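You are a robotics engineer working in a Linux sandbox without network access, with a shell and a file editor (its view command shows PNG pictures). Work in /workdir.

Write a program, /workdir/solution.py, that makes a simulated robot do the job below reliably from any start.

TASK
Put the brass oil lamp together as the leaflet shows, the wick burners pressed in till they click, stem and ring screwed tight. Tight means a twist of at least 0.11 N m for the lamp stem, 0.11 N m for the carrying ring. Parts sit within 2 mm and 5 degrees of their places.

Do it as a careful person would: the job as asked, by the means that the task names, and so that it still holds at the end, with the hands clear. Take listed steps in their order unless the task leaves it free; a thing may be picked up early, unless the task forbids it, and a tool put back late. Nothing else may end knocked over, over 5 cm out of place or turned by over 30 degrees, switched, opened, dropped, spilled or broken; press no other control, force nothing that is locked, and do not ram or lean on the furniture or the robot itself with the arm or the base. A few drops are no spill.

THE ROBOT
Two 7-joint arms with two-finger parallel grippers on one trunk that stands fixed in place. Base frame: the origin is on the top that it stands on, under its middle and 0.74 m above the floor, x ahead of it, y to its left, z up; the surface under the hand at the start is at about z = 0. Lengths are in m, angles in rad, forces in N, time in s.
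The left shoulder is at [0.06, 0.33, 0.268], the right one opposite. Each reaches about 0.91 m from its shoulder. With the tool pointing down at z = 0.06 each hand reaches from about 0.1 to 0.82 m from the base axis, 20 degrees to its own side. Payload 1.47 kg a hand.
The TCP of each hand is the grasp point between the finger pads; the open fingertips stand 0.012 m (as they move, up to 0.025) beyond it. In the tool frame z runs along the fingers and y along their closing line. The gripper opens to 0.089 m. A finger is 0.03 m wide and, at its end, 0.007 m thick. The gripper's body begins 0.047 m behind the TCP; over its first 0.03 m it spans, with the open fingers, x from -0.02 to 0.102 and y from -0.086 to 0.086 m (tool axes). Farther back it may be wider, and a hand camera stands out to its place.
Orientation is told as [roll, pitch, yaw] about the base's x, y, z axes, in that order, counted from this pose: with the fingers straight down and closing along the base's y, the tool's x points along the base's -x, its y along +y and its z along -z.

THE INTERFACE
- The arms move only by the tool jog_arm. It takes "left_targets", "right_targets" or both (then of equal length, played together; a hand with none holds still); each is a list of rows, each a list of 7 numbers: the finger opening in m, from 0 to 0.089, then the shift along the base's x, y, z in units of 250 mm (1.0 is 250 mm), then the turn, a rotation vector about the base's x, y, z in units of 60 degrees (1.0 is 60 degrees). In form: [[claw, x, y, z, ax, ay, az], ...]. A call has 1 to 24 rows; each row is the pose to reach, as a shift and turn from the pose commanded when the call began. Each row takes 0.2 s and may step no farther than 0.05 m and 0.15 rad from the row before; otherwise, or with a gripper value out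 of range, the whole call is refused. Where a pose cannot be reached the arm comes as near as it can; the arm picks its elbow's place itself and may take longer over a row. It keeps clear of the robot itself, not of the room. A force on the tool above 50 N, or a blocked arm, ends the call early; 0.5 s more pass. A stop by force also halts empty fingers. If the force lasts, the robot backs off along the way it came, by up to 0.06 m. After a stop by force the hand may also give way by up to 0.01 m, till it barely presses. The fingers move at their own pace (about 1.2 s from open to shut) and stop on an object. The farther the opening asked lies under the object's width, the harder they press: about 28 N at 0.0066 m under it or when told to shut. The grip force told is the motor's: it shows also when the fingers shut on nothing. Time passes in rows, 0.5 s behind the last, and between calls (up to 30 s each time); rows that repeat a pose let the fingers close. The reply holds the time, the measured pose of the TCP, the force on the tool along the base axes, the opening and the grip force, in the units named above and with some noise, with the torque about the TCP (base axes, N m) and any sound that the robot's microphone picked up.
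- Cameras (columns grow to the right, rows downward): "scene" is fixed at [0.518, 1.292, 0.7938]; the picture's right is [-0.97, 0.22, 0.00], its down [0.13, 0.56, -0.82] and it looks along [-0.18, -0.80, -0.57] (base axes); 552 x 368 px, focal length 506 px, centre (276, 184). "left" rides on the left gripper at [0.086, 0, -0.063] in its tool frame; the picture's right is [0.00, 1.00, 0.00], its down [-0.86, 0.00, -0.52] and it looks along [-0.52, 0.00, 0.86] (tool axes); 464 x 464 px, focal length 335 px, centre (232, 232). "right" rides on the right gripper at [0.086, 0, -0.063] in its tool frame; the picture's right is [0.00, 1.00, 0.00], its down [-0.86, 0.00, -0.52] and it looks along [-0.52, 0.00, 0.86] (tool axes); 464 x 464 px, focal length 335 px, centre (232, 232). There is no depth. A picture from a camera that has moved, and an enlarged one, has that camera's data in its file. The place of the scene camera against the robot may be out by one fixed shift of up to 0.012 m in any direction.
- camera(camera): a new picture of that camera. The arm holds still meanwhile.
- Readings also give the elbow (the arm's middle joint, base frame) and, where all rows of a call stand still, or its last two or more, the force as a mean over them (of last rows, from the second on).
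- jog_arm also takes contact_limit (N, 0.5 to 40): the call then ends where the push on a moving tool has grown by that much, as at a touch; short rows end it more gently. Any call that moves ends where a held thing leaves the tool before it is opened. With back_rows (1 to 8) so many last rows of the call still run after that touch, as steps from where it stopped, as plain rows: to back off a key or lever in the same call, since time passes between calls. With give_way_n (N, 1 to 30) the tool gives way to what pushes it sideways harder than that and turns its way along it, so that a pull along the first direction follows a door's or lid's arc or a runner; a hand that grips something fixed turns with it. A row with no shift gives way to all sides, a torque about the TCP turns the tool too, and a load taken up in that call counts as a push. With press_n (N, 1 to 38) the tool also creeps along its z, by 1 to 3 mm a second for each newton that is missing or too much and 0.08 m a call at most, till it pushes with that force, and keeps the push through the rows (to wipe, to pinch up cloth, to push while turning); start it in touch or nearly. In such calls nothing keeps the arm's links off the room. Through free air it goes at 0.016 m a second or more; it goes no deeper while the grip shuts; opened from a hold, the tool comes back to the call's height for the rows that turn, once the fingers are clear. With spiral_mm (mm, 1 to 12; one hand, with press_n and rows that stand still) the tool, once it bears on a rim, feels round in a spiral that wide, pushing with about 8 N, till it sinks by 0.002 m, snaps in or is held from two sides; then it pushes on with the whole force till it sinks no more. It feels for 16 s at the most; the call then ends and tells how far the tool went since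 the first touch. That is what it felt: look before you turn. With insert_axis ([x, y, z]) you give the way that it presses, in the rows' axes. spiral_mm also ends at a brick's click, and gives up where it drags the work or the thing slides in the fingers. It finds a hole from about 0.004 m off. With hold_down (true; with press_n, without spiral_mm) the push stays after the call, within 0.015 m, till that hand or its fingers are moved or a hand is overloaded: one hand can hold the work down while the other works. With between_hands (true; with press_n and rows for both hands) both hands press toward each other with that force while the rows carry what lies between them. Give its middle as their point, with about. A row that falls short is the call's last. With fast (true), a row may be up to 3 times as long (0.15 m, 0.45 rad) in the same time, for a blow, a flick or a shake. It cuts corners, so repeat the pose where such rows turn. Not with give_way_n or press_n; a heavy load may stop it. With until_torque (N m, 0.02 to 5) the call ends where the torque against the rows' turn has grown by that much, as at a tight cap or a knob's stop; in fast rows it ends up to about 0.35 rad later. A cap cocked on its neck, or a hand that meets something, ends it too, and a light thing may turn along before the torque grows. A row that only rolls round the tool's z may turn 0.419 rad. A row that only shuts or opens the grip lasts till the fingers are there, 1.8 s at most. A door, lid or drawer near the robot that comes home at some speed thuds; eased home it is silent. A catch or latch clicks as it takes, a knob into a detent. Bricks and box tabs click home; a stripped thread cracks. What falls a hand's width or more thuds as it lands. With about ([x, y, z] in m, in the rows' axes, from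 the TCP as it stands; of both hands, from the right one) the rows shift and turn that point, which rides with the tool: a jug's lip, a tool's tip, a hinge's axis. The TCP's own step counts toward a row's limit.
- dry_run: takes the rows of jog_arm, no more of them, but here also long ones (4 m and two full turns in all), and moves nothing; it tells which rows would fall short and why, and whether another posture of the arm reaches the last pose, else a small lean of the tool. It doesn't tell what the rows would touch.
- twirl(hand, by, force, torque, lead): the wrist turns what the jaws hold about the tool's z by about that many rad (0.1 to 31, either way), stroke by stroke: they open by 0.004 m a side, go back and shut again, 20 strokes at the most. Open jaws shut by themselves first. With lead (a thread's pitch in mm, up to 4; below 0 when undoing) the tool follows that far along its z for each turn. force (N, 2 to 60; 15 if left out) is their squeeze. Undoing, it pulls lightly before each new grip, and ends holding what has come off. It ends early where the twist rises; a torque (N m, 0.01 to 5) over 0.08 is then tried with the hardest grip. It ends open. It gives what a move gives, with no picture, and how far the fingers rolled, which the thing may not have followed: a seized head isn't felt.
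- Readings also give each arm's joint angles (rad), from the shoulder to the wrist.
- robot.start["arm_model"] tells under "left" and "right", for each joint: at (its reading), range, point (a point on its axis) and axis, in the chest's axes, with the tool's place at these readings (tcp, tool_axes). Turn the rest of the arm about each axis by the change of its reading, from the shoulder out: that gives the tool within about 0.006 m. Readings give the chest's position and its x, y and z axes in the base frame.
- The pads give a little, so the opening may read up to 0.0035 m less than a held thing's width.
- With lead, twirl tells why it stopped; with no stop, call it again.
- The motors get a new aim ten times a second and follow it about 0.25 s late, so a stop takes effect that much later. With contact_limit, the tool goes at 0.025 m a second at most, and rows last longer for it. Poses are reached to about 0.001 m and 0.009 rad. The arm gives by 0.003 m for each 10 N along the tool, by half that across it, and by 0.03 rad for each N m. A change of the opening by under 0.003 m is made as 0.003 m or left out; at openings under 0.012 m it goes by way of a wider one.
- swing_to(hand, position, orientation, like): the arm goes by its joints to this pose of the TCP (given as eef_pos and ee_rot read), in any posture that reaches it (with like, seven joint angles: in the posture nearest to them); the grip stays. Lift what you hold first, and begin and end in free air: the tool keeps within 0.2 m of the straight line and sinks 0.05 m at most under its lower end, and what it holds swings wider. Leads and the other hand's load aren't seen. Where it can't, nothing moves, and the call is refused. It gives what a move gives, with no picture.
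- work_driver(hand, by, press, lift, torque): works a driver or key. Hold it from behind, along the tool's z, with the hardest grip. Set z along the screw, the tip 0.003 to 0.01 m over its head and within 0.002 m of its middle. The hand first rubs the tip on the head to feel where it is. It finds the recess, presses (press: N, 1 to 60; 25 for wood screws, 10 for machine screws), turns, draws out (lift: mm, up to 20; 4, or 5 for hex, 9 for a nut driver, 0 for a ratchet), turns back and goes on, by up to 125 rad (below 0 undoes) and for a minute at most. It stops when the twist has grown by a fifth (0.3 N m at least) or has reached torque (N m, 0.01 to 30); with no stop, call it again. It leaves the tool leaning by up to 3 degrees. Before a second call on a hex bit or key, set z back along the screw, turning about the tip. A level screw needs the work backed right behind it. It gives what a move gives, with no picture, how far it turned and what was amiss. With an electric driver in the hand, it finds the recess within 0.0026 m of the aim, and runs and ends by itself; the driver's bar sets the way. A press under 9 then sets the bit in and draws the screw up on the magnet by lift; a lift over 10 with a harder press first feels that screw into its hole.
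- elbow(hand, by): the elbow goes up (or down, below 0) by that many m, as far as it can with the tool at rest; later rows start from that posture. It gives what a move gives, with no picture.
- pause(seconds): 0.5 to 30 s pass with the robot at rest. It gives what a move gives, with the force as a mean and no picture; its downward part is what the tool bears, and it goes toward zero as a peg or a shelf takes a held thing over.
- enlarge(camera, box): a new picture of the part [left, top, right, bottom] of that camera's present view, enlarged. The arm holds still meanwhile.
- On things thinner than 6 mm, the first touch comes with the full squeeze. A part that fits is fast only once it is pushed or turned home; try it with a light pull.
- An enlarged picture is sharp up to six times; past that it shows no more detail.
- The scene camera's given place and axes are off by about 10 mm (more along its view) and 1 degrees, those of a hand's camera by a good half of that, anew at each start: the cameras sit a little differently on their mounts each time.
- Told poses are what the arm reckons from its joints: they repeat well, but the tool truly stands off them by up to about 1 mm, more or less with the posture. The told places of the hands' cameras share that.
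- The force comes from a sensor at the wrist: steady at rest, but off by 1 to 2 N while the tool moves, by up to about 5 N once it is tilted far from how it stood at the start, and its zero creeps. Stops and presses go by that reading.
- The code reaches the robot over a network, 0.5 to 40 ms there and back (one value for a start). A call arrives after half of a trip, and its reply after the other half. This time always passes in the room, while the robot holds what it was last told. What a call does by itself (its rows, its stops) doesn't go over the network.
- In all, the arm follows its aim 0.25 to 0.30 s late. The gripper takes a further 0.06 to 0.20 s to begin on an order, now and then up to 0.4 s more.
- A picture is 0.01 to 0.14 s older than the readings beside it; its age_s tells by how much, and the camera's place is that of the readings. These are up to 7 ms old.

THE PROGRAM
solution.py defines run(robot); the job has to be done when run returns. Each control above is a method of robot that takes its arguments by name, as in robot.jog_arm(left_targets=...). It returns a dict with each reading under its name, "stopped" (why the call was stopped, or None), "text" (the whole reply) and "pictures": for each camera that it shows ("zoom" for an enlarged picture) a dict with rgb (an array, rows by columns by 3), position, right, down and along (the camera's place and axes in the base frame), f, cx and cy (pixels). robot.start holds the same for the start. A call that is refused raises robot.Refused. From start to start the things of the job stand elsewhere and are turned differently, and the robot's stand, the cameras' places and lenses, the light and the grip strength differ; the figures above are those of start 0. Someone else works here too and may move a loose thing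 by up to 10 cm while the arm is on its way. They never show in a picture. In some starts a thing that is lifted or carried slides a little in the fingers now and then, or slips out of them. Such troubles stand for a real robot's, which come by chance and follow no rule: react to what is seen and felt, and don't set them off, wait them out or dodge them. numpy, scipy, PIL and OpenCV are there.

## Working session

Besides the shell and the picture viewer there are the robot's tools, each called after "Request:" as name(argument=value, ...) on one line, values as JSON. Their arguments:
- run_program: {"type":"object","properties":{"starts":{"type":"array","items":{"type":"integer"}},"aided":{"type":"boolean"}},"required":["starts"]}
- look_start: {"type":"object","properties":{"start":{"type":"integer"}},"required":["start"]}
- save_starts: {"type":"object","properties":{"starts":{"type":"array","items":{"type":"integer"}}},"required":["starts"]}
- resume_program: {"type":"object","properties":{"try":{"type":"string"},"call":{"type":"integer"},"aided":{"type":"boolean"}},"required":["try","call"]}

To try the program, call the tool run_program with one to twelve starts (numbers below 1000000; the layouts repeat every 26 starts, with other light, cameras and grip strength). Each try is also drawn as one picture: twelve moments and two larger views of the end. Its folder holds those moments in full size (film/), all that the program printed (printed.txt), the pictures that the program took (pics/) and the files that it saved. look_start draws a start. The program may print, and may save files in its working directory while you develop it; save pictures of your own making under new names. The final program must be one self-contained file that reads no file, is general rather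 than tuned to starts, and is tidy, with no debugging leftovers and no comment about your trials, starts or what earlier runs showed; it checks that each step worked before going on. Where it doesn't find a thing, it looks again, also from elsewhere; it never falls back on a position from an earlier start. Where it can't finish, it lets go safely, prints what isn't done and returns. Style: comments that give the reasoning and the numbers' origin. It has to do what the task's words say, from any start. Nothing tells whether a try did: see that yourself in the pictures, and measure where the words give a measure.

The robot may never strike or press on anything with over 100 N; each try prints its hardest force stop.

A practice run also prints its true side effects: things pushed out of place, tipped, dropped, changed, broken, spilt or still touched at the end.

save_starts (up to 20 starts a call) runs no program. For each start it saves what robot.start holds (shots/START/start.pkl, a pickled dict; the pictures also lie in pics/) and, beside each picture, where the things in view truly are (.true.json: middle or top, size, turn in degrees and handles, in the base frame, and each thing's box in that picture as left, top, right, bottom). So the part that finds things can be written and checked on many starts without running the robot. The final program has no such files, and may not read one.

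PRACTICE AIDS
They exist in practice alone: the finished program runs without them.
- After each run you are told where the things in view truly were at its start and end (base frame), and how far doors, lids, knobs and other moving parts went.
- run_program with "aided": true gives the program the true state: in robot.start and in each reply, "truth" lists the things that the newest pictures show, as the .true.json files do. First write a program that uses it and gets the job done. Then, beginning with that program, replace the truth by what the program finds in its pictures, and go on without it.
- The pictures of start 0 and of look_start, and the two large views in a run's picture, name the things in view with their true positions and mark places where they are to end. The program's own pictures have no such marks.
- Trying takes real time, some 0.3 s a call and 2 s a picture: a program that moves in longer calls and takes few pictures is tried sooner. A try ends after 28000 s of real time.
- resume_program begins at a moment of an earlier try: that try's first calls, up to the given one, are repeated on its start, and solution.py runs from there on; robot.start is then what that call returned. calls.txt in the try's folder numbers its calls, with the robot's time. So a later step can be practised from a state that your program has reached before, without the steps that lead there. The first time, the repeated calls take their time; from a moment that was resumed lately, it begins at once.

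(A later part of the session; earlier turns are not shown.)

```bash
cd /workdir && wc -l src/*.py dev/*.py && cat src/10_geometry.py src/20_parts.py
```

```text
   120 src/10_geometry.py
   128 src/20_parts.py
   169 src/30_arm.py
    62 src/40_world.py
   273 src/50_motion.py
   324 src/60_picture.py
   227 src/70_finding.py
    90 src/75_looking.py
   169 src/80_grips.py
   181 src/85_scout.py
   233 src/90_job.py
    17 dev/arm_overlay.py
    36 dev/carve.py
    18 dev/e1.py
    34 dev/e2.py
    22 dev/e3.py
    47 dev/e4.py
     8 dev/e5.py
     9 dev/expbase.py
    81 dev/log.py
    29 dev/off.py
    19 dev/t1.py
    22 dev/t2.py
    41 dev/t3.py
    24 dev/t3plot.py
    60 dev/t4.py
    26 dev/t5.py
    18 dev/t6.py
    30 dev/t7.py
  2517 total
"""Assembles the brass oil lamp in the leaflet's order.

stem (screwed) - bead - font - three burners (pressed) - lid - shield - ring (screwed)

Every part has a solid model.  Its pose is found by fitting the model's outline to
pictures of the hand cameras; grips and arm postures are then searched against a
map of everything seen.  Poses are 4x4 matrices in the base frame, lengths are in m.
"""
import itertools
from collections import namedtuple
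from contextlib import suppress

import cv2
import numpy as np
from scipy import ndimage
from scipy.optimize import least_squares
from scipy.spatial import cKDTree
from scipy.spatial.transform import Rotation

MM = 1e-3
DEG = np.pi / 180
EX, EY, EZ = np.eye(3)
HANDS = ("left", "right")


class Trouble(Exception):
    """A step did not work out; the caller looks again and retries."""


# ---------------------------------------------------------------- geometry

def norm(v):
    return np.linalg.norm(v, axis=-1)


def unit(v):
    return v / np.maximum(norm(v), 1e-12)[..., None]


def rot(vector):
    return Rotation.from_rotvec(vector).as_matrix()


def rotvec(R):
    return Rotation.from_matrix(R).as_rotvec()


def frame(R=np.eye(3), p=(0, 0, 0)):
    T = np.eye(4)
    T[:3, :3], T[:3, 3] = R, p
    return T


def inv(T):
    return frame(T[:3, :3].T, -T[:3, :3].T @ T[:3, 3])


def apply(T, points):
    return np.asarray(points) @ T[:3, :3].T + T[:3, 3]


def shifted(T, by):
    return frame(T[:3, :3], T[:3, 3] + by)


def turned(T, vector, about):
    R = rot(vector)
    return frame(R, about - R @ about) @ T


def gap(A, B):
    """Distance and angle between two poses."""
    return norm(A[:3, 3] - B[:3, 3]), norm(rotvec(B[:3, :3] @ A[:3, :3].T))


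def between(A, B, share):
    turn = rotvec(B[:3, :3] @ A[:3, :3].T)
    return frame(rot(turn * share) @ A[:3, :3], A[:3, 3] + share * (B[:3, 3] - A[:3, 3]))


def least_turn(a, b):
    """Rotation vector that takes the unit vector a to b."""
    axis = np.cross(a, b)
    if norm(axis) < 1e-9:
        axis = np.cross(a, EX if abs(a[0]) < 0.9 else EY)
    return unit(axis) * np.arccos(np.clip(a @ b, -1, 1))


def lean(T):
    """Angle between a pose's z axis and the vertical."""
    return np.arccos(np.clip(T[2, 2], -1, 1))


def heading(v):
    return np.arctan2(v[1], v[0])


def wrap(angle, period=2 * np.pi):
    return (angle + period / 2) % period - period / 2


def level(yaw):
    return np.array([np.cos(yaw), np.sin(yaw), 0.0])


def tool_axes(yaw, pitch=0.0):
    """Fingers down, the camera looking toward yaw; a pitch above 0 raises the camera."""
    return rot(EZ * yaw) @ rot(EY * pitch) @ np.diag([-1.0, 1.0, -1.0])


def thinned(points, cell):
    """One point for each grid cell."""
    cells = np.floor(points / cell).astype(np.int64) @ [1 << 40, 1 << 20, 1]
    return points[np.unique(cells, return_index=True)[1]]


def grid(*axes):
    return np.stack(np.meshgrid(*axes, indexing="ij"), -1).reshape(-1, len(axes))


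# ---------------------------------------------------------------- the kit
# Sizes in mm, measured from enlarged side and top views.  Each part's origin is the
# middle of its lower end on the lamp, with z up the stem.

def lathe(colour, profile, at=(0, 0), sides=48):
    """A turned shape from (radius, height) pairs, as convex slices."""
    a = np.arange(sides) * 2 * np.pi / sides
    rings = [np.c_[at[0] + r * np.cos(a), at[1] + r * np.sin(a), np.full(sides, z)] for r, z in profile]
    return slices(colour, rings)


def pipe(colour, path, radius, normal):
    """A round bar along a path that lies in the plane with the given normal."""
    path = np.array(path, float)
    a = np.arange(16)[:, None] * np.pi / 8
    across = unit(np.cross(np.gradient(path, axis=0), normal))
    return slices(colour, [p + radius * (np.cos(a) * normal + np.sin(a) * c) for p, c in zip(path, across)])


def slices(colour, rings):
    return [(colour, np.vstack(pair) * MM) for pair in zip(rings, rings[1:])]


def skin(piece, step=1.5 * MM):
    """Points all over a slice: its wall and its two ends."""
    a, b = np.split(piece, 2)
    shares = np.linspace(0, 1, int(max(norm(a[1] - a[0]), norm(b[1] - b[0])) / step) + 2)
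    a, b = (np.vstack([r + s * (np.roll(r, 1, 0) - r) for s in shares]) for r in (a, b))
    return np.vstack([np.linspace(p, q, int(norm(p - q).max() / step) + 2).reshape(-1, 3)
                      for p, q in ((a, b), (a, a.mean(0)), (b, b.mean(0)))])


def placed(pieces, T):
    return [(colour, apply(T, points)) for colour, points in pieces]


class Hold:
    """Where the fingers may take a part: they close along the y of these axes and touch it on a
    line along their z.  A round hold may be taken from all sides."""

    def __init__(self, centre, length, width, closing=EY, line=EZ, is_round=True):
        self.centre, self.length, self.width = np.array(centre) * MM, length * MM, width * MM
        self.axes = np.c_[np.cross(closing, line), closing, line]
        self.sides = np.arange(0, 360, 15 if is_round else 180)


def band(low, high, width):
    return Hold(EZ * (low + high) / 2, high - low, width)


def ends(height):
    return Hold(EZ * height / 2, 4, height, EZ, EY, False)


class Shape:
    """holds: the best first.
    rests: directions of the part that point up when it lies on a flat top, the usual one first.
    fold: it looks the same after 1/fold of a turn about z (0: after any turn)."""

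    def __init__(self, name, pieces, holds, rests, fold=0):
        self.name, self.pieces, self.holds, self.fold = name, pieces, holds, fold
        self.rests = unit(np.array(rests, float))
        self.corners = np.vstack([points for _, points in pieces])
        self.cloud = thinned(np.vstack([skin(points) for _, points in pieces]), 1.5 * MM)
        self.sparse = thinned(self.cloud, 4 * MM)
        self.height = self.corners[:, 2].max()
        self.middle = EZ * self.height / 2
        self.reach = norm(self.corners - self.middle).max()


CUP_RADIUS, CUP_TOP, SHANK = 55 * MM, 38 * MM, 11 * MM
CUPS = [CUP_RADIUS * level(a * DEG) + CUP_TOP * EZ for a in (270, 30, 150)]


def font_pieces():
    pieces = lathe("brass", [(9.3, 0), (9.3, 3.2), (19.4, 7), (26.2, 14), (29.1, 23), (28.2, 30.7), (23, 40), (23, 50)])
    for cup in CUPS:
        out = level(heading(cup))
        pieces += lathe("brass", [(5, 15), (8.6, 21), (8.6, 38)], cup[:2] / MM, 24)
        pieces += pipe("brass", [r * out + z * EZ for r, z in ((24, 19), (38, 17), (48, 18.7), (55, 19.8))],
                       5.6, np.cross(EZ, out))
    return pieces


def shield_pieces():
    half = np.array([(0, 2.3), (19.9, 10.3), (30.7, 25), (28.8, 38), (16, 44.9), (0, 47)])
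    x, z = np.vstack([half, half[-2:0:-1] * [-1, 1]]).T
    plate = [np.c_[x, np.full(len(x), y), z] for y in (28.7, 31.4)]
    strut = [np.array([(-3, y, 12.5), (3, y, 12.5), (3, y, 17.6), (-3, y, 17.6)]) for y in (8, 29)]
    return slices("copper", plate) + slices("brass", strut) + lathe("brass", [(9, 0), (9, 26)])


def ring_pieces():
    a = np.arange(25) * np.pi / 12
    return (lathe("brass", [(8, 0), (8, 12), (5, 16)])
            + pipe("brass", np.c_[18.1 * np.sin(a), 0 * a, 35.7 - 18.1 * np.cos(a)], 4, EY))


# The foot's lowest 7 mm are a dark pad, so its brass is modelled as undercut.
FOOT = Shape("lamp foot",
             lathe("brass", [(1, 0), (65, 6.8), (58, 12.5), (40, 16), (24, 24), (14, 33), (15.2, 40)])
             + lathe("steel", [(4, 40), (4, 51), (3, 52)]),
             [], [EZ])
STEM = Shape("lamp stem",
             lathe("brass", [(13.7, 0), (13.7, 2.5), (11.3, 5), (12.6, 8), (12.6, 30), (7.7, 39),
                             (11, 43), (11, 46), (4, 46), (4, 197)])
             + lathe("steel", [(3, 197), (3, 205), (2.2, 206)]),
             [band(171, 197, 8), band(50, 76, 8)], [EZ, (1, 0, -0.05)])
BEAD = Shape("glazed bead",
             lathe("blue", [(9, 0), (9, 2.1), (8.2, 5.3), (13, 10), (13, 22), (8.2, 26.7), (9, 29.9), (9, 32)]),
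             [band(10, 22, 26), ends(32)], [EZ, EX])
FONT = Shape("oil font", font_pieces(), [band(19, 31, 58), band(40, 50, 46)], [EZ, (0, -0.56, 0.83)], fold=3)
BURNER = Shape("wick burner",
               lathe("copper", [(2.9, 0), (4, 1), (4, 11), (7, 11), (7, 22), (3.7, 24)])
               + lathe("pale", [(2.8, 24), (3, 30), (1.6, 33)]),
               [band(11, 22, 14), ends(33)], [EX])
LID = Shape("font lid",
            lathe("brass", [(19, 0), (19, 6), (24.1, 6), (24.1, 7.5), (8, 17), (8, 30)]),
            [band(18, 30, 16), band(5, 8.5, 48)], [EZ, (0.82, 0, -0.57)])
SHIELD = Shape("light shield", shield_pieces(), [band(0, 26, 18), ends(26), Hold((0, 30, 36), 5, 3, EY, EX, False)],
               [-EY, (0, -0.09, 1)], fold=1)
RING = Shape("carrying ring", ring_pieces(), [band(0, 12, 16), Hold((0, 0, 35.7), 4, 44, EX, EY)],
             [(0, 1, -0.09)], fold=2)

# Everything on the table, the most conspicuous first.
KIT = {"foot": FOOT, "stem": STEM, "font": FONT, "shield": SHIELD, "lid": LID, "ring": RING, "bead": BEAD,
       "burner 1": BURNER, "burner 2": BURNER, "burner 3": BURNER}
```

```bash
cd /workdir && cat src/30_arm.py src/40_world.py src/50_motion.py
```

```text
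# ---------------------------------------------------------------- arm model

def chain(link, a, b, radius, count):
    return [(link, *point, radius) for point in np.linspace(a, b, count)]


# Balls that cover the links as they show in the scene pictures: (joints that move the
# ball, x, y, z from the shoulder with all readings at zero, radius).
ARM_BALLS = np.array(
    chain(0, (0, 0, -0.255), (0, 0, -0.06), 0.06, 5)
    + chain(0, (-0.08, 0, -0.24), (-0.08, 0, -0.24), 0.028, 1)      # cable plugs
    + chain(1, (0, 0, 0), (0, -0.06, 0), 0.062, 2)
    + chain(2, (0, -0.06, 0.06), (0, -0.05, 0.11), 0.058, 2)
    + chain(2, (0, 0, 0.12), (0, 0, 0.19), 0.056, 2)
    + chain(3, (0.025, 0, 0.245), (0.052, 0, 0.293), 0.058, 2)
    + chain(4, (0.052, 0.065, 0.293), (-0.025, 0.06, 0.38), 0.054, 3)
    + chain(4, (-0.025, 0.01, 0.41), (-0.025, 0, 0.47), 0.052, 2)
    + chain(5, (-0.025, 0.025, 0.51), (-0.025, 0.05, 0.635), 0.048, 4)
    + chain(6, (-0.025, 0, 0.635), (-0.1, 0, 0.66), 0.052, 3)
    + chain(6, (-0.101, 0, 0.71), (-0.101, 0, 0.71), 0.046, 1))


class Kinematics:
    """One arm's joints as screws, taken from the start's arm model."""

    def __init__(self, model, chest):
        points = np.array(model["point"] + [model["tcp"]]) + chest
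        axes = unit(np.array(model["axis"] + model["tool_axes"]))
        for i, reading in enumerate(model["at"]):
            R = rot(-axes[i] * reading)
            points[i + 1:] = (points[i + 1:] - points[i]) @ R.T + points[i]
            axes[i + 1:] = axes[i + 1:] @ R.T
        self.points, self.axes = points, axes
        self.shoulder = points[0]
        self.tool = frame(rot(rotvec(axes[7:].T)), points[7])
        self.low, self.high = np.array(model["range"]).T
        self.cross = [np.cross(np.eye(3), a) for a in axes[:7]]

    def links(self, q):
        """For n postures, the motion of each link from its zero pose: n x 8 x 4 x 4."""
        q = np.atleast_2d(q)
        out = np.tile(np.eye(4), (len(q), 8, 1, 1))
        step = out[:, 0].copy()
        for i, K in enumerate(self.cross):
            angle = q[:, i, None, None]
            R = np.eye(3) + np.sin(angle) * K + (1 - np.cos(angle)) * (K @ K)
            step[:, :3, :3], step[:, :3, 3] = R, self.points[i] - R @ self.points[i]
            out[:, i + 1] = out[:, i] @ step
        return out

    def tool_pose(self, q):
        return self.links(q)[:, 7] @ self.tool

    def balls(self, links):
        moves = links[:, ARM_BALLS[:, 0].astype(int)]
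        at_zero = ARM_BALLS[:, 1:4] * [1, np.sign(self.shoulder[1]), 1] + self.shoulder
        return np.einsum("nbij,bj->nbi", moves[..., :3, :3], at_zero) + moves[..., :3, 3]

    def jacobian(self, links):
        """Tool speed for each joint's speed; turns are weighed with a 0.3 m lever."""
        R, p = links[:, :7, :3, :3], links[:, :7, :3, 3]
        axes = np.einsum("njab,jb->nja", R, self.axes[:7])
        points = np.einsum("njab,jb->nja", R, self.points[:7]) + p
        tcp = (links[:, 7] @ self.tool)[:, None, :3, 3]
        return np.concatenate([np.cross(axes, tcp - points), 0.3 * axes], 2).transpose(0, 2, 1)

    def solve(self, goals, seeds, rounds=25):
        """Damped least squares from each seed to its goal: the postures, and which arrived."""
        q = np.atleast_2d(seeds).astype(float)
        goals = np.broadcast_to(goals, (len(q), 4, 4))
        busy = np.arange(len(q))
        for _ in range(rounds):
            links = self.links(q[busy])
            T, goal = links[:, 7] @ self.tool, goals[busy]
            error = np.c_[goal[:, :3, 3] - T[:, :3, 3],
                          0.3 * rotvec(goal[:, :3, :3] @ T[:, :3, :3].transpose(0, 2, 1))]
            far = norm(error) > 1e-4
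            busy, error = busy[far], error[far]
            if not len(busy):
                break
            J = self.jacobian(links[far])
            damping = (1e-5 + 0.02 * norm(error) ** 2)[:, None, None] * np.eye(6)
            step = (J.transpose(0, 2, 1) @ np.linalg.solve(J @ J.transpose(0, 2, 1) + damping, error[..., None]))[..., 0]
            q[busy] += step / np.maximum(1, np.abs(step).max(1) / 0.7)[:, None]
        arrived = np.ones(len(q), bool)
        arrived[busy] = False
        return q, arrived

    def postures(self, goals, extra):
        """Postures for each goal, from seeds with the elbow swung out by several amounts and
        the wrist either way round.  Gives the postures and the goal that each belongs to."""
        sense = self.axes[0, 2]
        spread = np.array([(swing, 0.2, -0.8 * swing, 1.7, roll, 1.1, 0)
                           for swing in (-1.4, -0.7, 0, 0.7, 1.4) for roll in (-1.3, 1.3)]
                          + [(swing, -0.6, -0.5 * swing, 2.4, 0, 1.3, 0) for swing in (-1, 1)])
        seeds = np.repeat(np.vstack([spread, extra])[None], len(goals), 0)
        for seed, goal in zip(seeds, goals):
            seed[:-1, 0] += sense * heading(apply(goal, [0, 0, -0.25]) - self.shoulder)
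        owner = np.repeat(np.arange(len(goals)), seeds.shape[1])
        seeds, goals = seeds.reshape(-1, 7), np.array(goals)[owner]
        offset = self.tool_pose(seeds)[:, :3, :3].transpose(0, 2, 1) @ goals[:, :3, :3]
        seeds[:, 6] += sense * np.arctan2(offset[:, 1, 0] - offset[:, 0, 1], offset[:, 0, 0] + offset[:, 1, 1])
        q, arrived = self.solve(goals, seeds)
        centre = (self.low + self.high) / 2
        q = wrap(q - centre) + centre
        keep = arrived & (self.slack(q) > 0.05)
        return q[keep], owner[keep]

    def slack(self, q):
        return np.minimum(q - self.low, self.high - q).min(-1)

    def strain(self, q):
        """0 for an easy posture; above 1 near a joint's end or a singularity."""
        least = np.linalg.svd(self.jacobian(self.links(q)), compute_uv=False)[:, -1]
        return np.maximum(0, 0.4 - self.slack(q)) / 0.3 + np.maximum(0, 0.09 - least) / 0.05


def fingertip(opening):
    """How far the fingertips stand beyond the TCP: they swing on 55 mm links, from 12 mm
    when open to 25 mm at most."""
    return np.sqrt(0.055 ** 2 - (opening / 2 - 0.009) ** 2) - 0.030


def hand_boxes(opening, shut_to=None):
    """The gripper as boxes (low corner, high corner) in the tool frame, measured from pictures
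    taken by the other hand.  With shut_to they cover the fingers' way to that opening."""
    inner, half = (opening if shut_to is None else shut_to) / 2, opening / 2
    tip, short = max(fingertip(opening), fingertip(2 * inner)), fingertip(opening)
    finger = [[(-0.015, inner, short - 0.041), (0.015, half + 0.007, tip)],
              [(-0.009, inner + 0.007, short - 0.041), (0.009, half + 0.015, tip - 0.009)],
              [(-0.014, inner + 0.003, short - 0.055), (0.014, half + 0.024, tip - 0.040)],
              [(-0.014, 0.008 + 0.4 * inner, -0.078), (0.014, min(half + 0.053, 0.087), tip - 0.053)]]
    other = [[(a[0], -b[1], a[2]), (b[0], -a[1], b[2])] for a, b in finger]
    body = [[(-0.024, -0.053, -0.080), (0.024, 0.053, -0.047)],
            [(-0.039, -0.053, -0.160), (0.039, 0.053, -0.080)],
            [(-0.057, -0.030, -0.121), (-0.030, 0.030, -0.081)],   # the box opposite the camera
            [(0.075, -0.014, -0.100), (0.112, 0.014, -0.064)],     # the camera
            [(0.035, -0.006, -0.135), (0.080, 0.006, -0.090)]]     # its bracket
    return np.array(finger + other + body)


def box_corners(box):
    return np.array(list(itertools.product(*box.T)))


def box_distance(boxes, points):
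    """Least distance of the points from the boxes; below 0 inside."""
    if not len(points):
        return 1.0
    out = np.maximum(boxes[:, None, 0] - points, points - boxes[:, None, 1])
    return (norm(np.maximum(out, 0)) + np.minimum(out.max(-1), 0)).min()


def box_entry(box, eye, rays):
    """How far along each ray from the eye the box begins, in ray lengths; infinite for a miss."""
    ends = (box - eye)[:, None] / np.where(np.abs(rays) < 1e-9, 1e-9, rays)
    enter, leave = ends.min(0).max(1), ends.max(0).min(1)
    return np.where((enter < leave) & (enter > 0), enter, np.inf)


def hand_balls(opening):
    """A coarser cover of the gripper, for travel: (x, y, z, radius) in the tool frame."""
    half = opening / 2
    fingers = [(0, s * y, z, r) for s in (-1, 1) for y, z, r in
               ((half + 0.004, 0.008, 0.021), (half + 0.01, -0.02, 0.02), (half + 0.027, -0.05, 0.024))]
    body = [(0, y, z, r) for y in (-0.022, 0.022) for z, r in ((-0.075, 0.038), (-0.125, 0.044))]
    return np.array(fingers + body + [(-0.035, 0, -0.1, 0.036), (0.094, 0, -0.082, 0.024), (0.06, 0, -0.11, 0.02)])


# ---------------------------------------------------------------- what stands in the way

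# The camera post between the arms, measured from pictures: its mast as balls (x, y, z, radius),
# and the socket and clamp that it stands in.
POST = np.array([(*p, 0.026) for p in np.linspace((-0.01, 0, 0.1), (-0.15, 0, 0.7), 18)] + [(-0.14, 0, 0.77, 0.08)])
POST_BASE = lathe("steel", [(50, 0), (50, 45), (36, 75)]) + slices(
    "steel", [np.array([(front, -26, z), (front, 26, z), (-130, 26, z), (-130, -26, z)]) for front, z in ((55, 45), (82, 106))])
POST_POINTS = np.vstack([skin(points, 4 * MM) for _, points in POST_BASE])


def ball_gaps(centres, radii, others):
    """Least gap between each set of balls (n x m x 3) and the fixed balls (k x 4)."""
    squares = (centres ** 2).sum(-1)[..., None] + (others[:, :3] ** 2).sum(-1) - 2 * centres @ others[:, :3].T
    return (np.sqrt(np.maximum(squares, 0)) - radii[:, None] - others[:, 3]).min((1, 2))


class World:
    """Where the parts and the furniture were last seen."""

    def __init__(self):
        self.poses = {}                        # parts that are not in a hand
        self.furniture = POST_POINTS           # joined by points on the leaflet and the boards
        self.leaflet = None
        self.boards = []
        self.top = None                        # map of the table top
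        self.wall = (EX, 0.62)                 # (normal, distance), until the leaflet is seen
        self._tree = (None, None)

    def pieces(self, without=()):
        return [piece for name, T in self.poses.items() if name not in without for piece in placed(KIT[name].pieces, T)]

    def points(self, near, without=()):
        """Points on everything that a hand at this place could touch, dense where its fingers are."""
        clouds = [apply(T, KIT[name].cloud) for name, T in self.poses.items() if name not in without]
        return graded(np.vstack(clouds + [self.furniture]), near)

    def tree(self):
        key = (len(self.furniture), [(name, T.tobytes()) for name, T in self.poses.items()])
        if key != self._tree[0]:
            clouds = [apply(T, KIT[name].sparse) for name, T in self.poses.items()]
            self._tree = (key, cKDTree(thinned(np.vstack(clouds + [self.furniture, -EZ]), 0.007)))
        return self._tree[1]

    def distance(self, centres, radii):
        """Least gap between each set of balls and the parts, furniture, table and wall."""
        things = self.tree().query(centres, distance_upper_bound=0.11)[0]
        flats = np.minimum(centres[..., 2], self.wall[1] - centres @ self.wall[0])
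        return (np.minimum(things, flats) - radii).min(1)


def graded(points, near):
    away = norm(points - near)
    return np.vstack([points[away < 0.025], thinned(points[(away >= 0.025) & (away < 0.06)], 3 * MM),
                      thinned(points[(away >= 0.06) & (away < 0.26)], 6 * MM)])


def hand_gap(tool, boxes, points):
    """Finer than World.distance, for work close to things: the gripper's gap to the points."""
    local = apply(inv(tool), points)
    close = ((local > boxes[:, 0].min(0) - 0.012) & (local < boxes[:, 1].max(0) + 0.012)).all(1)
    return min(box_distance(boxes, local[close]), 0.012)

# ---------------------------------------------------------------- moving an arm

OPEN = 0.089
TRAVEL_GAP = 0.015

Load = namedtuple("Load", "name grip width")       # a part in the hand; grip is its pose in the tool frame


class NoWay(Trouble):
    """No route was found; nothing has moved."""


class Arm:
    def __init__(self, robot, hand, readings, world):
        self.robot, self.hand, self.readings, self.world = robot, hand, readings, world
        self.kin = Kinematics(robot.start["arm_model"][hand], np.array(robot.start["chest position"]))
        self.other = None
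        self.asked = OPEN              # the opening last asked for
        self.load = None
        self.parkings = []             # postures out of the other arm's way
        first = robot.start["pictures"][hand]
        self.camera = inv(self.pose) @ frame(np.c_[first["right"], first["down"], first["along"]], first["position"])
        self.f, self.size = first["f"], len(first["rgb"])
        self.mount = np.zeros(6)       # correction of the camera's told place and axes
        self.white = np.ones(3, np.float32)      # gains that take out the camera's colour cast

    # -- readings

    def call(self, control, **arguments):
        reply = getattr(self.robot, control)(**arguments)
        self.readings.update(reply)
        return reply

    def reading(self, name):
        return np.array(self.readings[f"{self.hand}_{name}"])

    @property
    def q(self):
        return self.reading("joint angles")

    @property
    def pose(self):
        R = Rotation.from_euler("xyz", self.reading("ee_rot")).as_matrix() @ tool_axes(0)
        return frame(R, self.reading("eef_pos"))

    @property
    def width(self):
        return float(self.reading("grip_width"))

    # -- clearance

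    def tool_balls(self, opening=None):
        balls = hand_balls(self.width if opening is None else opening)
        if self.load:
            points = apply(self.load.grip, thinned(KIT[self.load.name].sparse, 0.016))
            balls = np.vstack([balls, np.c_[points, np.full(len(points), 0.012)]])
        return balls

    def body(self, q=None):
        """All the balls of this arm in one posture."""
        links = self.kin.links(self.q if q is None else q)
        tool = self.tool_balls()
        return np.vstack([np.c_[self.kin.balls(links)[0], ARM_BALLS[:, 4]],
                          np.c_[apply(links[0, 7] @ self.kin.tool, tool[:, :3]), tool[:, 3]]])

    def clearance(self, q, working=False, opening=None, planning=False):
        """Least gap of each posture to anything.  A working gripper's gap to things on the table
        is left to hand_gap.  In planning, the other arm is taken to make way if it can."""
        links = self.kin.links(q)
        arm, radii, link = self.kin.balls(links), ARM_BALLS[:, 4], ARM_BALLS[:, 0]
        T, balls = links[:, 7] @ self.kin.tool, self.tool_balls(opening)
        tool = np.einsum("nij,bj->nbi", T[:, :3, :3], balls[:, :3]) + T[:, None, :3, 3]

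        def from_link(first):
            return np.concatenate([arm[:, link >= first], tool], 1), np.r_[radii[link >= first], balls[:, 3]]

        others = self.other.parkings if planning and self.other.can_make_way else [self.other.q]
        gaps = [ball_gaps(*from_link(2), POST), np.max([ball_gaps(*from_link(2), self.other.body(o)) for o in others], 0)]
        if working:
            gaps.append(self.world.distance(arm[:, link >= 1], radii[link >= 1]))
            gaps.append((self.world.wall[1] - tool @ self.world.wall[0] - balls[:, 3]).min(1))
        else:
            gaps.append(self.world.distance(*from_link(1)))
        for first, inner in ((5, link <= 2), (7, (link == 3) | (link == 4))):
            centres, sizes = from_link(first)
            apart = norm(centres[:, :, None] - arm[:, None, inner]) - sizes[:, None] - radii[inner]
            gaps.append(apart.min((1, 2)) + 0.008)      # the balls are about that much too large
        return np.min(gaps, 0)

    # -- travel by the joints

    def route(self, goal):
        """Postures to pass on a clear way to the goal: two trees grown toward each other."""
        start = self.q
        ends = self.clearance(np.array([start, goal]))

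        def clear(a, b):
            q = np.linspace(a, b, int(np.abs(b - a).max() / 0.04) + 2)
            # An end that stands close to something may be left and reached, with a growing gap.
            need = np.minimum(*(g - 0.003 + 0.03 * norm(q - e) for g, e in zip(ends, (start, goal))))
            need = np.minimum(need, TRAVEL_GAP)
            return all((self.clearance(q[s]) >= need[s]).all() for s in (slice(1, None, 6), slice(None)))

        if clear(start, goal):
            return [goal]
        rng = np.random.default_rng(0)
        trees = [[[start]], [[goal]]]
        for n in range(500):
            middle = start + rng.random() * (goal - start) + [0, -0.2, 0, -0.2, 0, 0, 0]    # biased upward
            sample = np.clip(middle + rng.normal(0, min(0.2 + n / 100, 1.1), 7), self.kin.low + 0.1, self.kin.high - 0.1)
            if self.clearance(sample)[0] < 2 * TRAVEL_GAP or self.kin.strain(sample[None])[0] > 1.2:
                continue
            joined = []
            for tree in trees:
                for path in sorted(tree, key=lambda p: norm(p[-1] - sample) + len(p))[:3]:
                    if clear(path[-1], sample):
                        tree.append(path + [sample])
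                        joined.append(path)
                        break
            if len(joined) == 2:
                return joined[0][1:] + [sample] + joined[1][::-1]
        raise NoWay(f"no clear way for the {self.hand} arm")

    def swing(self, goal, depth=0):
        """One straight stretch in joint space, cut up where swing_to would not take it whole."""
        start = self.q
        way = self.kin.tool_pose(np.linspace(start, goal, 15))
        p = way[:, :3, 3]
        if depth > 2 or (norm(p - np.linspace(p[0], p[-1], 15)).max() < 0.15 and p[:, 2].min() > p[[0, -1], 2].min() - 0.03):
            angles = Rotation.from_matrix(way[-1, :3, :3] @ tool_axes(0)).as_euler("xyz")
            try:
                reply = self.call("swing_to", hand=self.hand, position=p[-1].tolist(),
                                  orientation=angles.tolist(), like=goal.tolist())
            except self.robot.Refused as why:
                if depth > 1:
                    raise Trouble(f"the {self.hand} arm refused a swing: {why}") from None
            else:
                if reply["stopped"]:
                    raise Trouble(f"the {self.hand} arm was stopped: {reply['stopped']}")
                return
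        self.swing((start + goal) / 2, depth + 1)
        self.swing(goal, depth + 1)

    def go(self, goal):
        if np.abs(goal - self.q).max() > 0.01:
            for q in self.route(goal):
                self.swing(q)

    def choose_parkings(self):
        """Drawn in and turned to its own side as far as the wall allows.  The shoulder bulges over
        things that lie near the base, so there is one posture for each way that it may point."""
        side = np.sign(self.kin.shoulder[1])
        choices = grid(np.radians([125, 90, 55, 10, -30]), np.radians([0, 90, 180, 270]))
        q, owner = self.kin.postures([frame(tool_axes(side * out + yaw), self.kin.shoulder + 0.26 * level(side * out) + 0.14 * EZ)
                                      for out, yaw in choices], self.q)
        room, strain = self.clearance(q), self.kin.strain(q)
        costs = strain + np.maximum(0, 0.05 - room) / 0.01 + np.abs(choices[owner, 0] - 1.4) + 0.1 * np.abs(q[:, 6])
        for i in np.argsort(costs):
            if room[i] > 0.025 and strain[i] < 1 and all(abs(wrap(q[i, 0] - p[0])) > 0.9 for p in self.parkings):
                self.parkings.append(q[i])

    @property
    def can_make_way(self):
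        return bool(self.parkings) and not self.load

    def parking_for(self, balls):
        """The nearest parking posture that leaves these balls of the other arm ample room."""
        return max(self.parkings, key=lambda q: min(self.gap_to(balls, q), 0.08) - 0.003 * norm(q - self.q))

    def gap_to(self, balls, q=None):
        return ball_gaps(balls[None, :, :3], balls[:, 3], self.body(q))[0]

    def travel(self, postures):
        """Goes to the last of the postures, once the other arm has left room for all of them."""
        needed = np.vstack([self.body(q) for q in postures])
        if self.other.can_make_way:
            try:
                if self.other.gap_to(needed) > 0.06:
                    return self.go(postures[-1])
            except NoWay:
                pass
            self.other.go(self.other.parking_for(needed))
        self.go(postures[-1])

    def follow(self, q, poses):
        """The postures that the tool's straight way through the poses leads to from each of q."""
        steps, good = [q], np.ones(len(q), bool)
        for goals in poses:
            q, arrived = self.kin.solve(goals, q, 8)
            good &= arrived & (np.abs(q - steps[-1]).max(1) < 1.0)
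            steps.append(q)
        return np.stack(steps, 1), good

    def best_postures(self, ways, opening):
        """For each way (equally long lists of tool poses): its cost, and its postures; the cost is
        infinite where the arm cannot go that way."""
        ways = np.array(ways)
        costs, best = np.full(len(ways), np.inf), np.zeros(ways.shape[:2] + (7,))
        q, owner = self.kin.postures(ways[:, 0], self.q)
        if len(q):
            q, good = self.follow(q, ways[owner, 1:].swapaxes(0, 1))
            flat = q.reshape(-1, 7)
            room = self.clearance(flat, True, opening, planning=True).reshape(len(q), -1).min(1)
            strain = self.kin.strain(flat).reshape(len(q), -1).max(1)
            cost = strain ** 2 + (np.maximum(0, 0.045 - room) / 0.03) ** 2 + 0.03 * norm(q[:, -1] - self.q)
            for i in np.flatnonzero(good & (room > 0.012) & (strain < 1.15)):
                if cost[i] < costs[owner[i]]:
                    costs[owner[i]], best[owner[i]] = cost[i], q[i]
        return costs, best

    # -- straight moves of the tool

    def jog(self, shift=(0, 0, 0), turn=(0, 0, 0), step=0.02, turn_step=0.12, rest=0, **options):
        """Shift and turn from the present aim, in even rows; rest adds rows that stand still."""
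        shift, turn = np.array(shift, float), np.array(turn, float)
        count = max(1, int(np.ceil(max(norm(shift) / step, norm(turn) / turn_step))))
        done = 0
        while True:
            n = min(count - done, 24 - rest)
            shares = np.r_[1:n + 1, [n] * rest] / count
            rows = [[self.asked, *(s * shift / 0.25).tolist(), *(s * turn / (60 * DEG)).tolist()] for s in shares]
            reply = self.call("jog_arm", **{f"{self.hand}_targets": rows}, **options)
            done += n
            if reply["stopped"] or done == count:
                return reply

    def move(self, goal, step=0.02, exact=False, **options):
        """Straight to a pose in free air; exact takes out the servo's last millimetre."""
        for attempt in range(3):
            here = self.pose
            reply = self.jog(goal[:3, 3] - here[:3, 3], rotvec(goal[:3, :3] @ here[:3, :3].T), step, **options)
            if reply["stopped"]:
                raise Trouble(f"the {self.hand} arm was stopped: {reply['stopped']}")
            distance, angle = gap(self.pose, goal)
            if distance < (0.3 if exact else 2.5) * MM and angle < (0.5 if exact else 1.5) * DEG:
                return
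            if attempt and distance > 5 * MM:
                break
        if distance > 2.5 * MM or angle > 1.5 * DEG:
            raise Trouble(f"the {self.hand} arm fell short by {distance / MM:.0f} mm")

    def lower(self, height, limit, step=5 * MM):
        """Straight down to a height, or till the push has grown by limit; gives the way that is left."""
        self.jog((height - self.pose[2, 3]) * EZ, step=step, contact_limit=limit)
        return self.pose[2, 3] - height

    def grip(self, opening):
        self.asked = float(np.clip(opening, 0, OPEN))
        self.jog(rest=1)

    @property
    def holding(self):
        """The pads give by up to 3.5 mm."""
        return bool(self.load) and self.width > self.load.width - min(7 * MM, 0.7 * self.load.width)

    def withdraw(self):
        """Straight out from among things, till the arm is free to swing: upward with a load,
        else along the fingers or upward, whichever leaves more room."""
        here, boxes = self.pose, hand_boxes(self.width)
        points = self.world.points(apply(here, 0.015 * EZ))
        lengths = np.arange(0, 0.23, 0.01)
        best = (-np.inf, None)
        for way in [EZ] if self.load else [-here[:3, 2], unit(EZ - here[:3, 2]), EZ]:
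            q = self.follow(self.q[None], [shifted(here, way * d)[None] for d in lengths[1:]])[0][0]
            room = self.clearance(q)
            possible = np.minimum.accumulate((self.clearance(q, True) > min(0.004, room[0])) & (self.kin.slack(q) > 0.02))
            merit = np.where(possible, np.minimum(room, 0.022), -1) - 0.01 * lengths
            length = lengths[merit.argmax()]
            tightest = min(hand_gap(shifted(here, way * d), boxes, points) for d in np.arange(0.004, length + 0.005, 0.004))
            best = max(best, (merit.max() + 10 * min(tightest, 3 * MM), way * length), key=lambda b: b[0])
        if norm(best[1]):
            self.jog(best[1], step=0.012)
```

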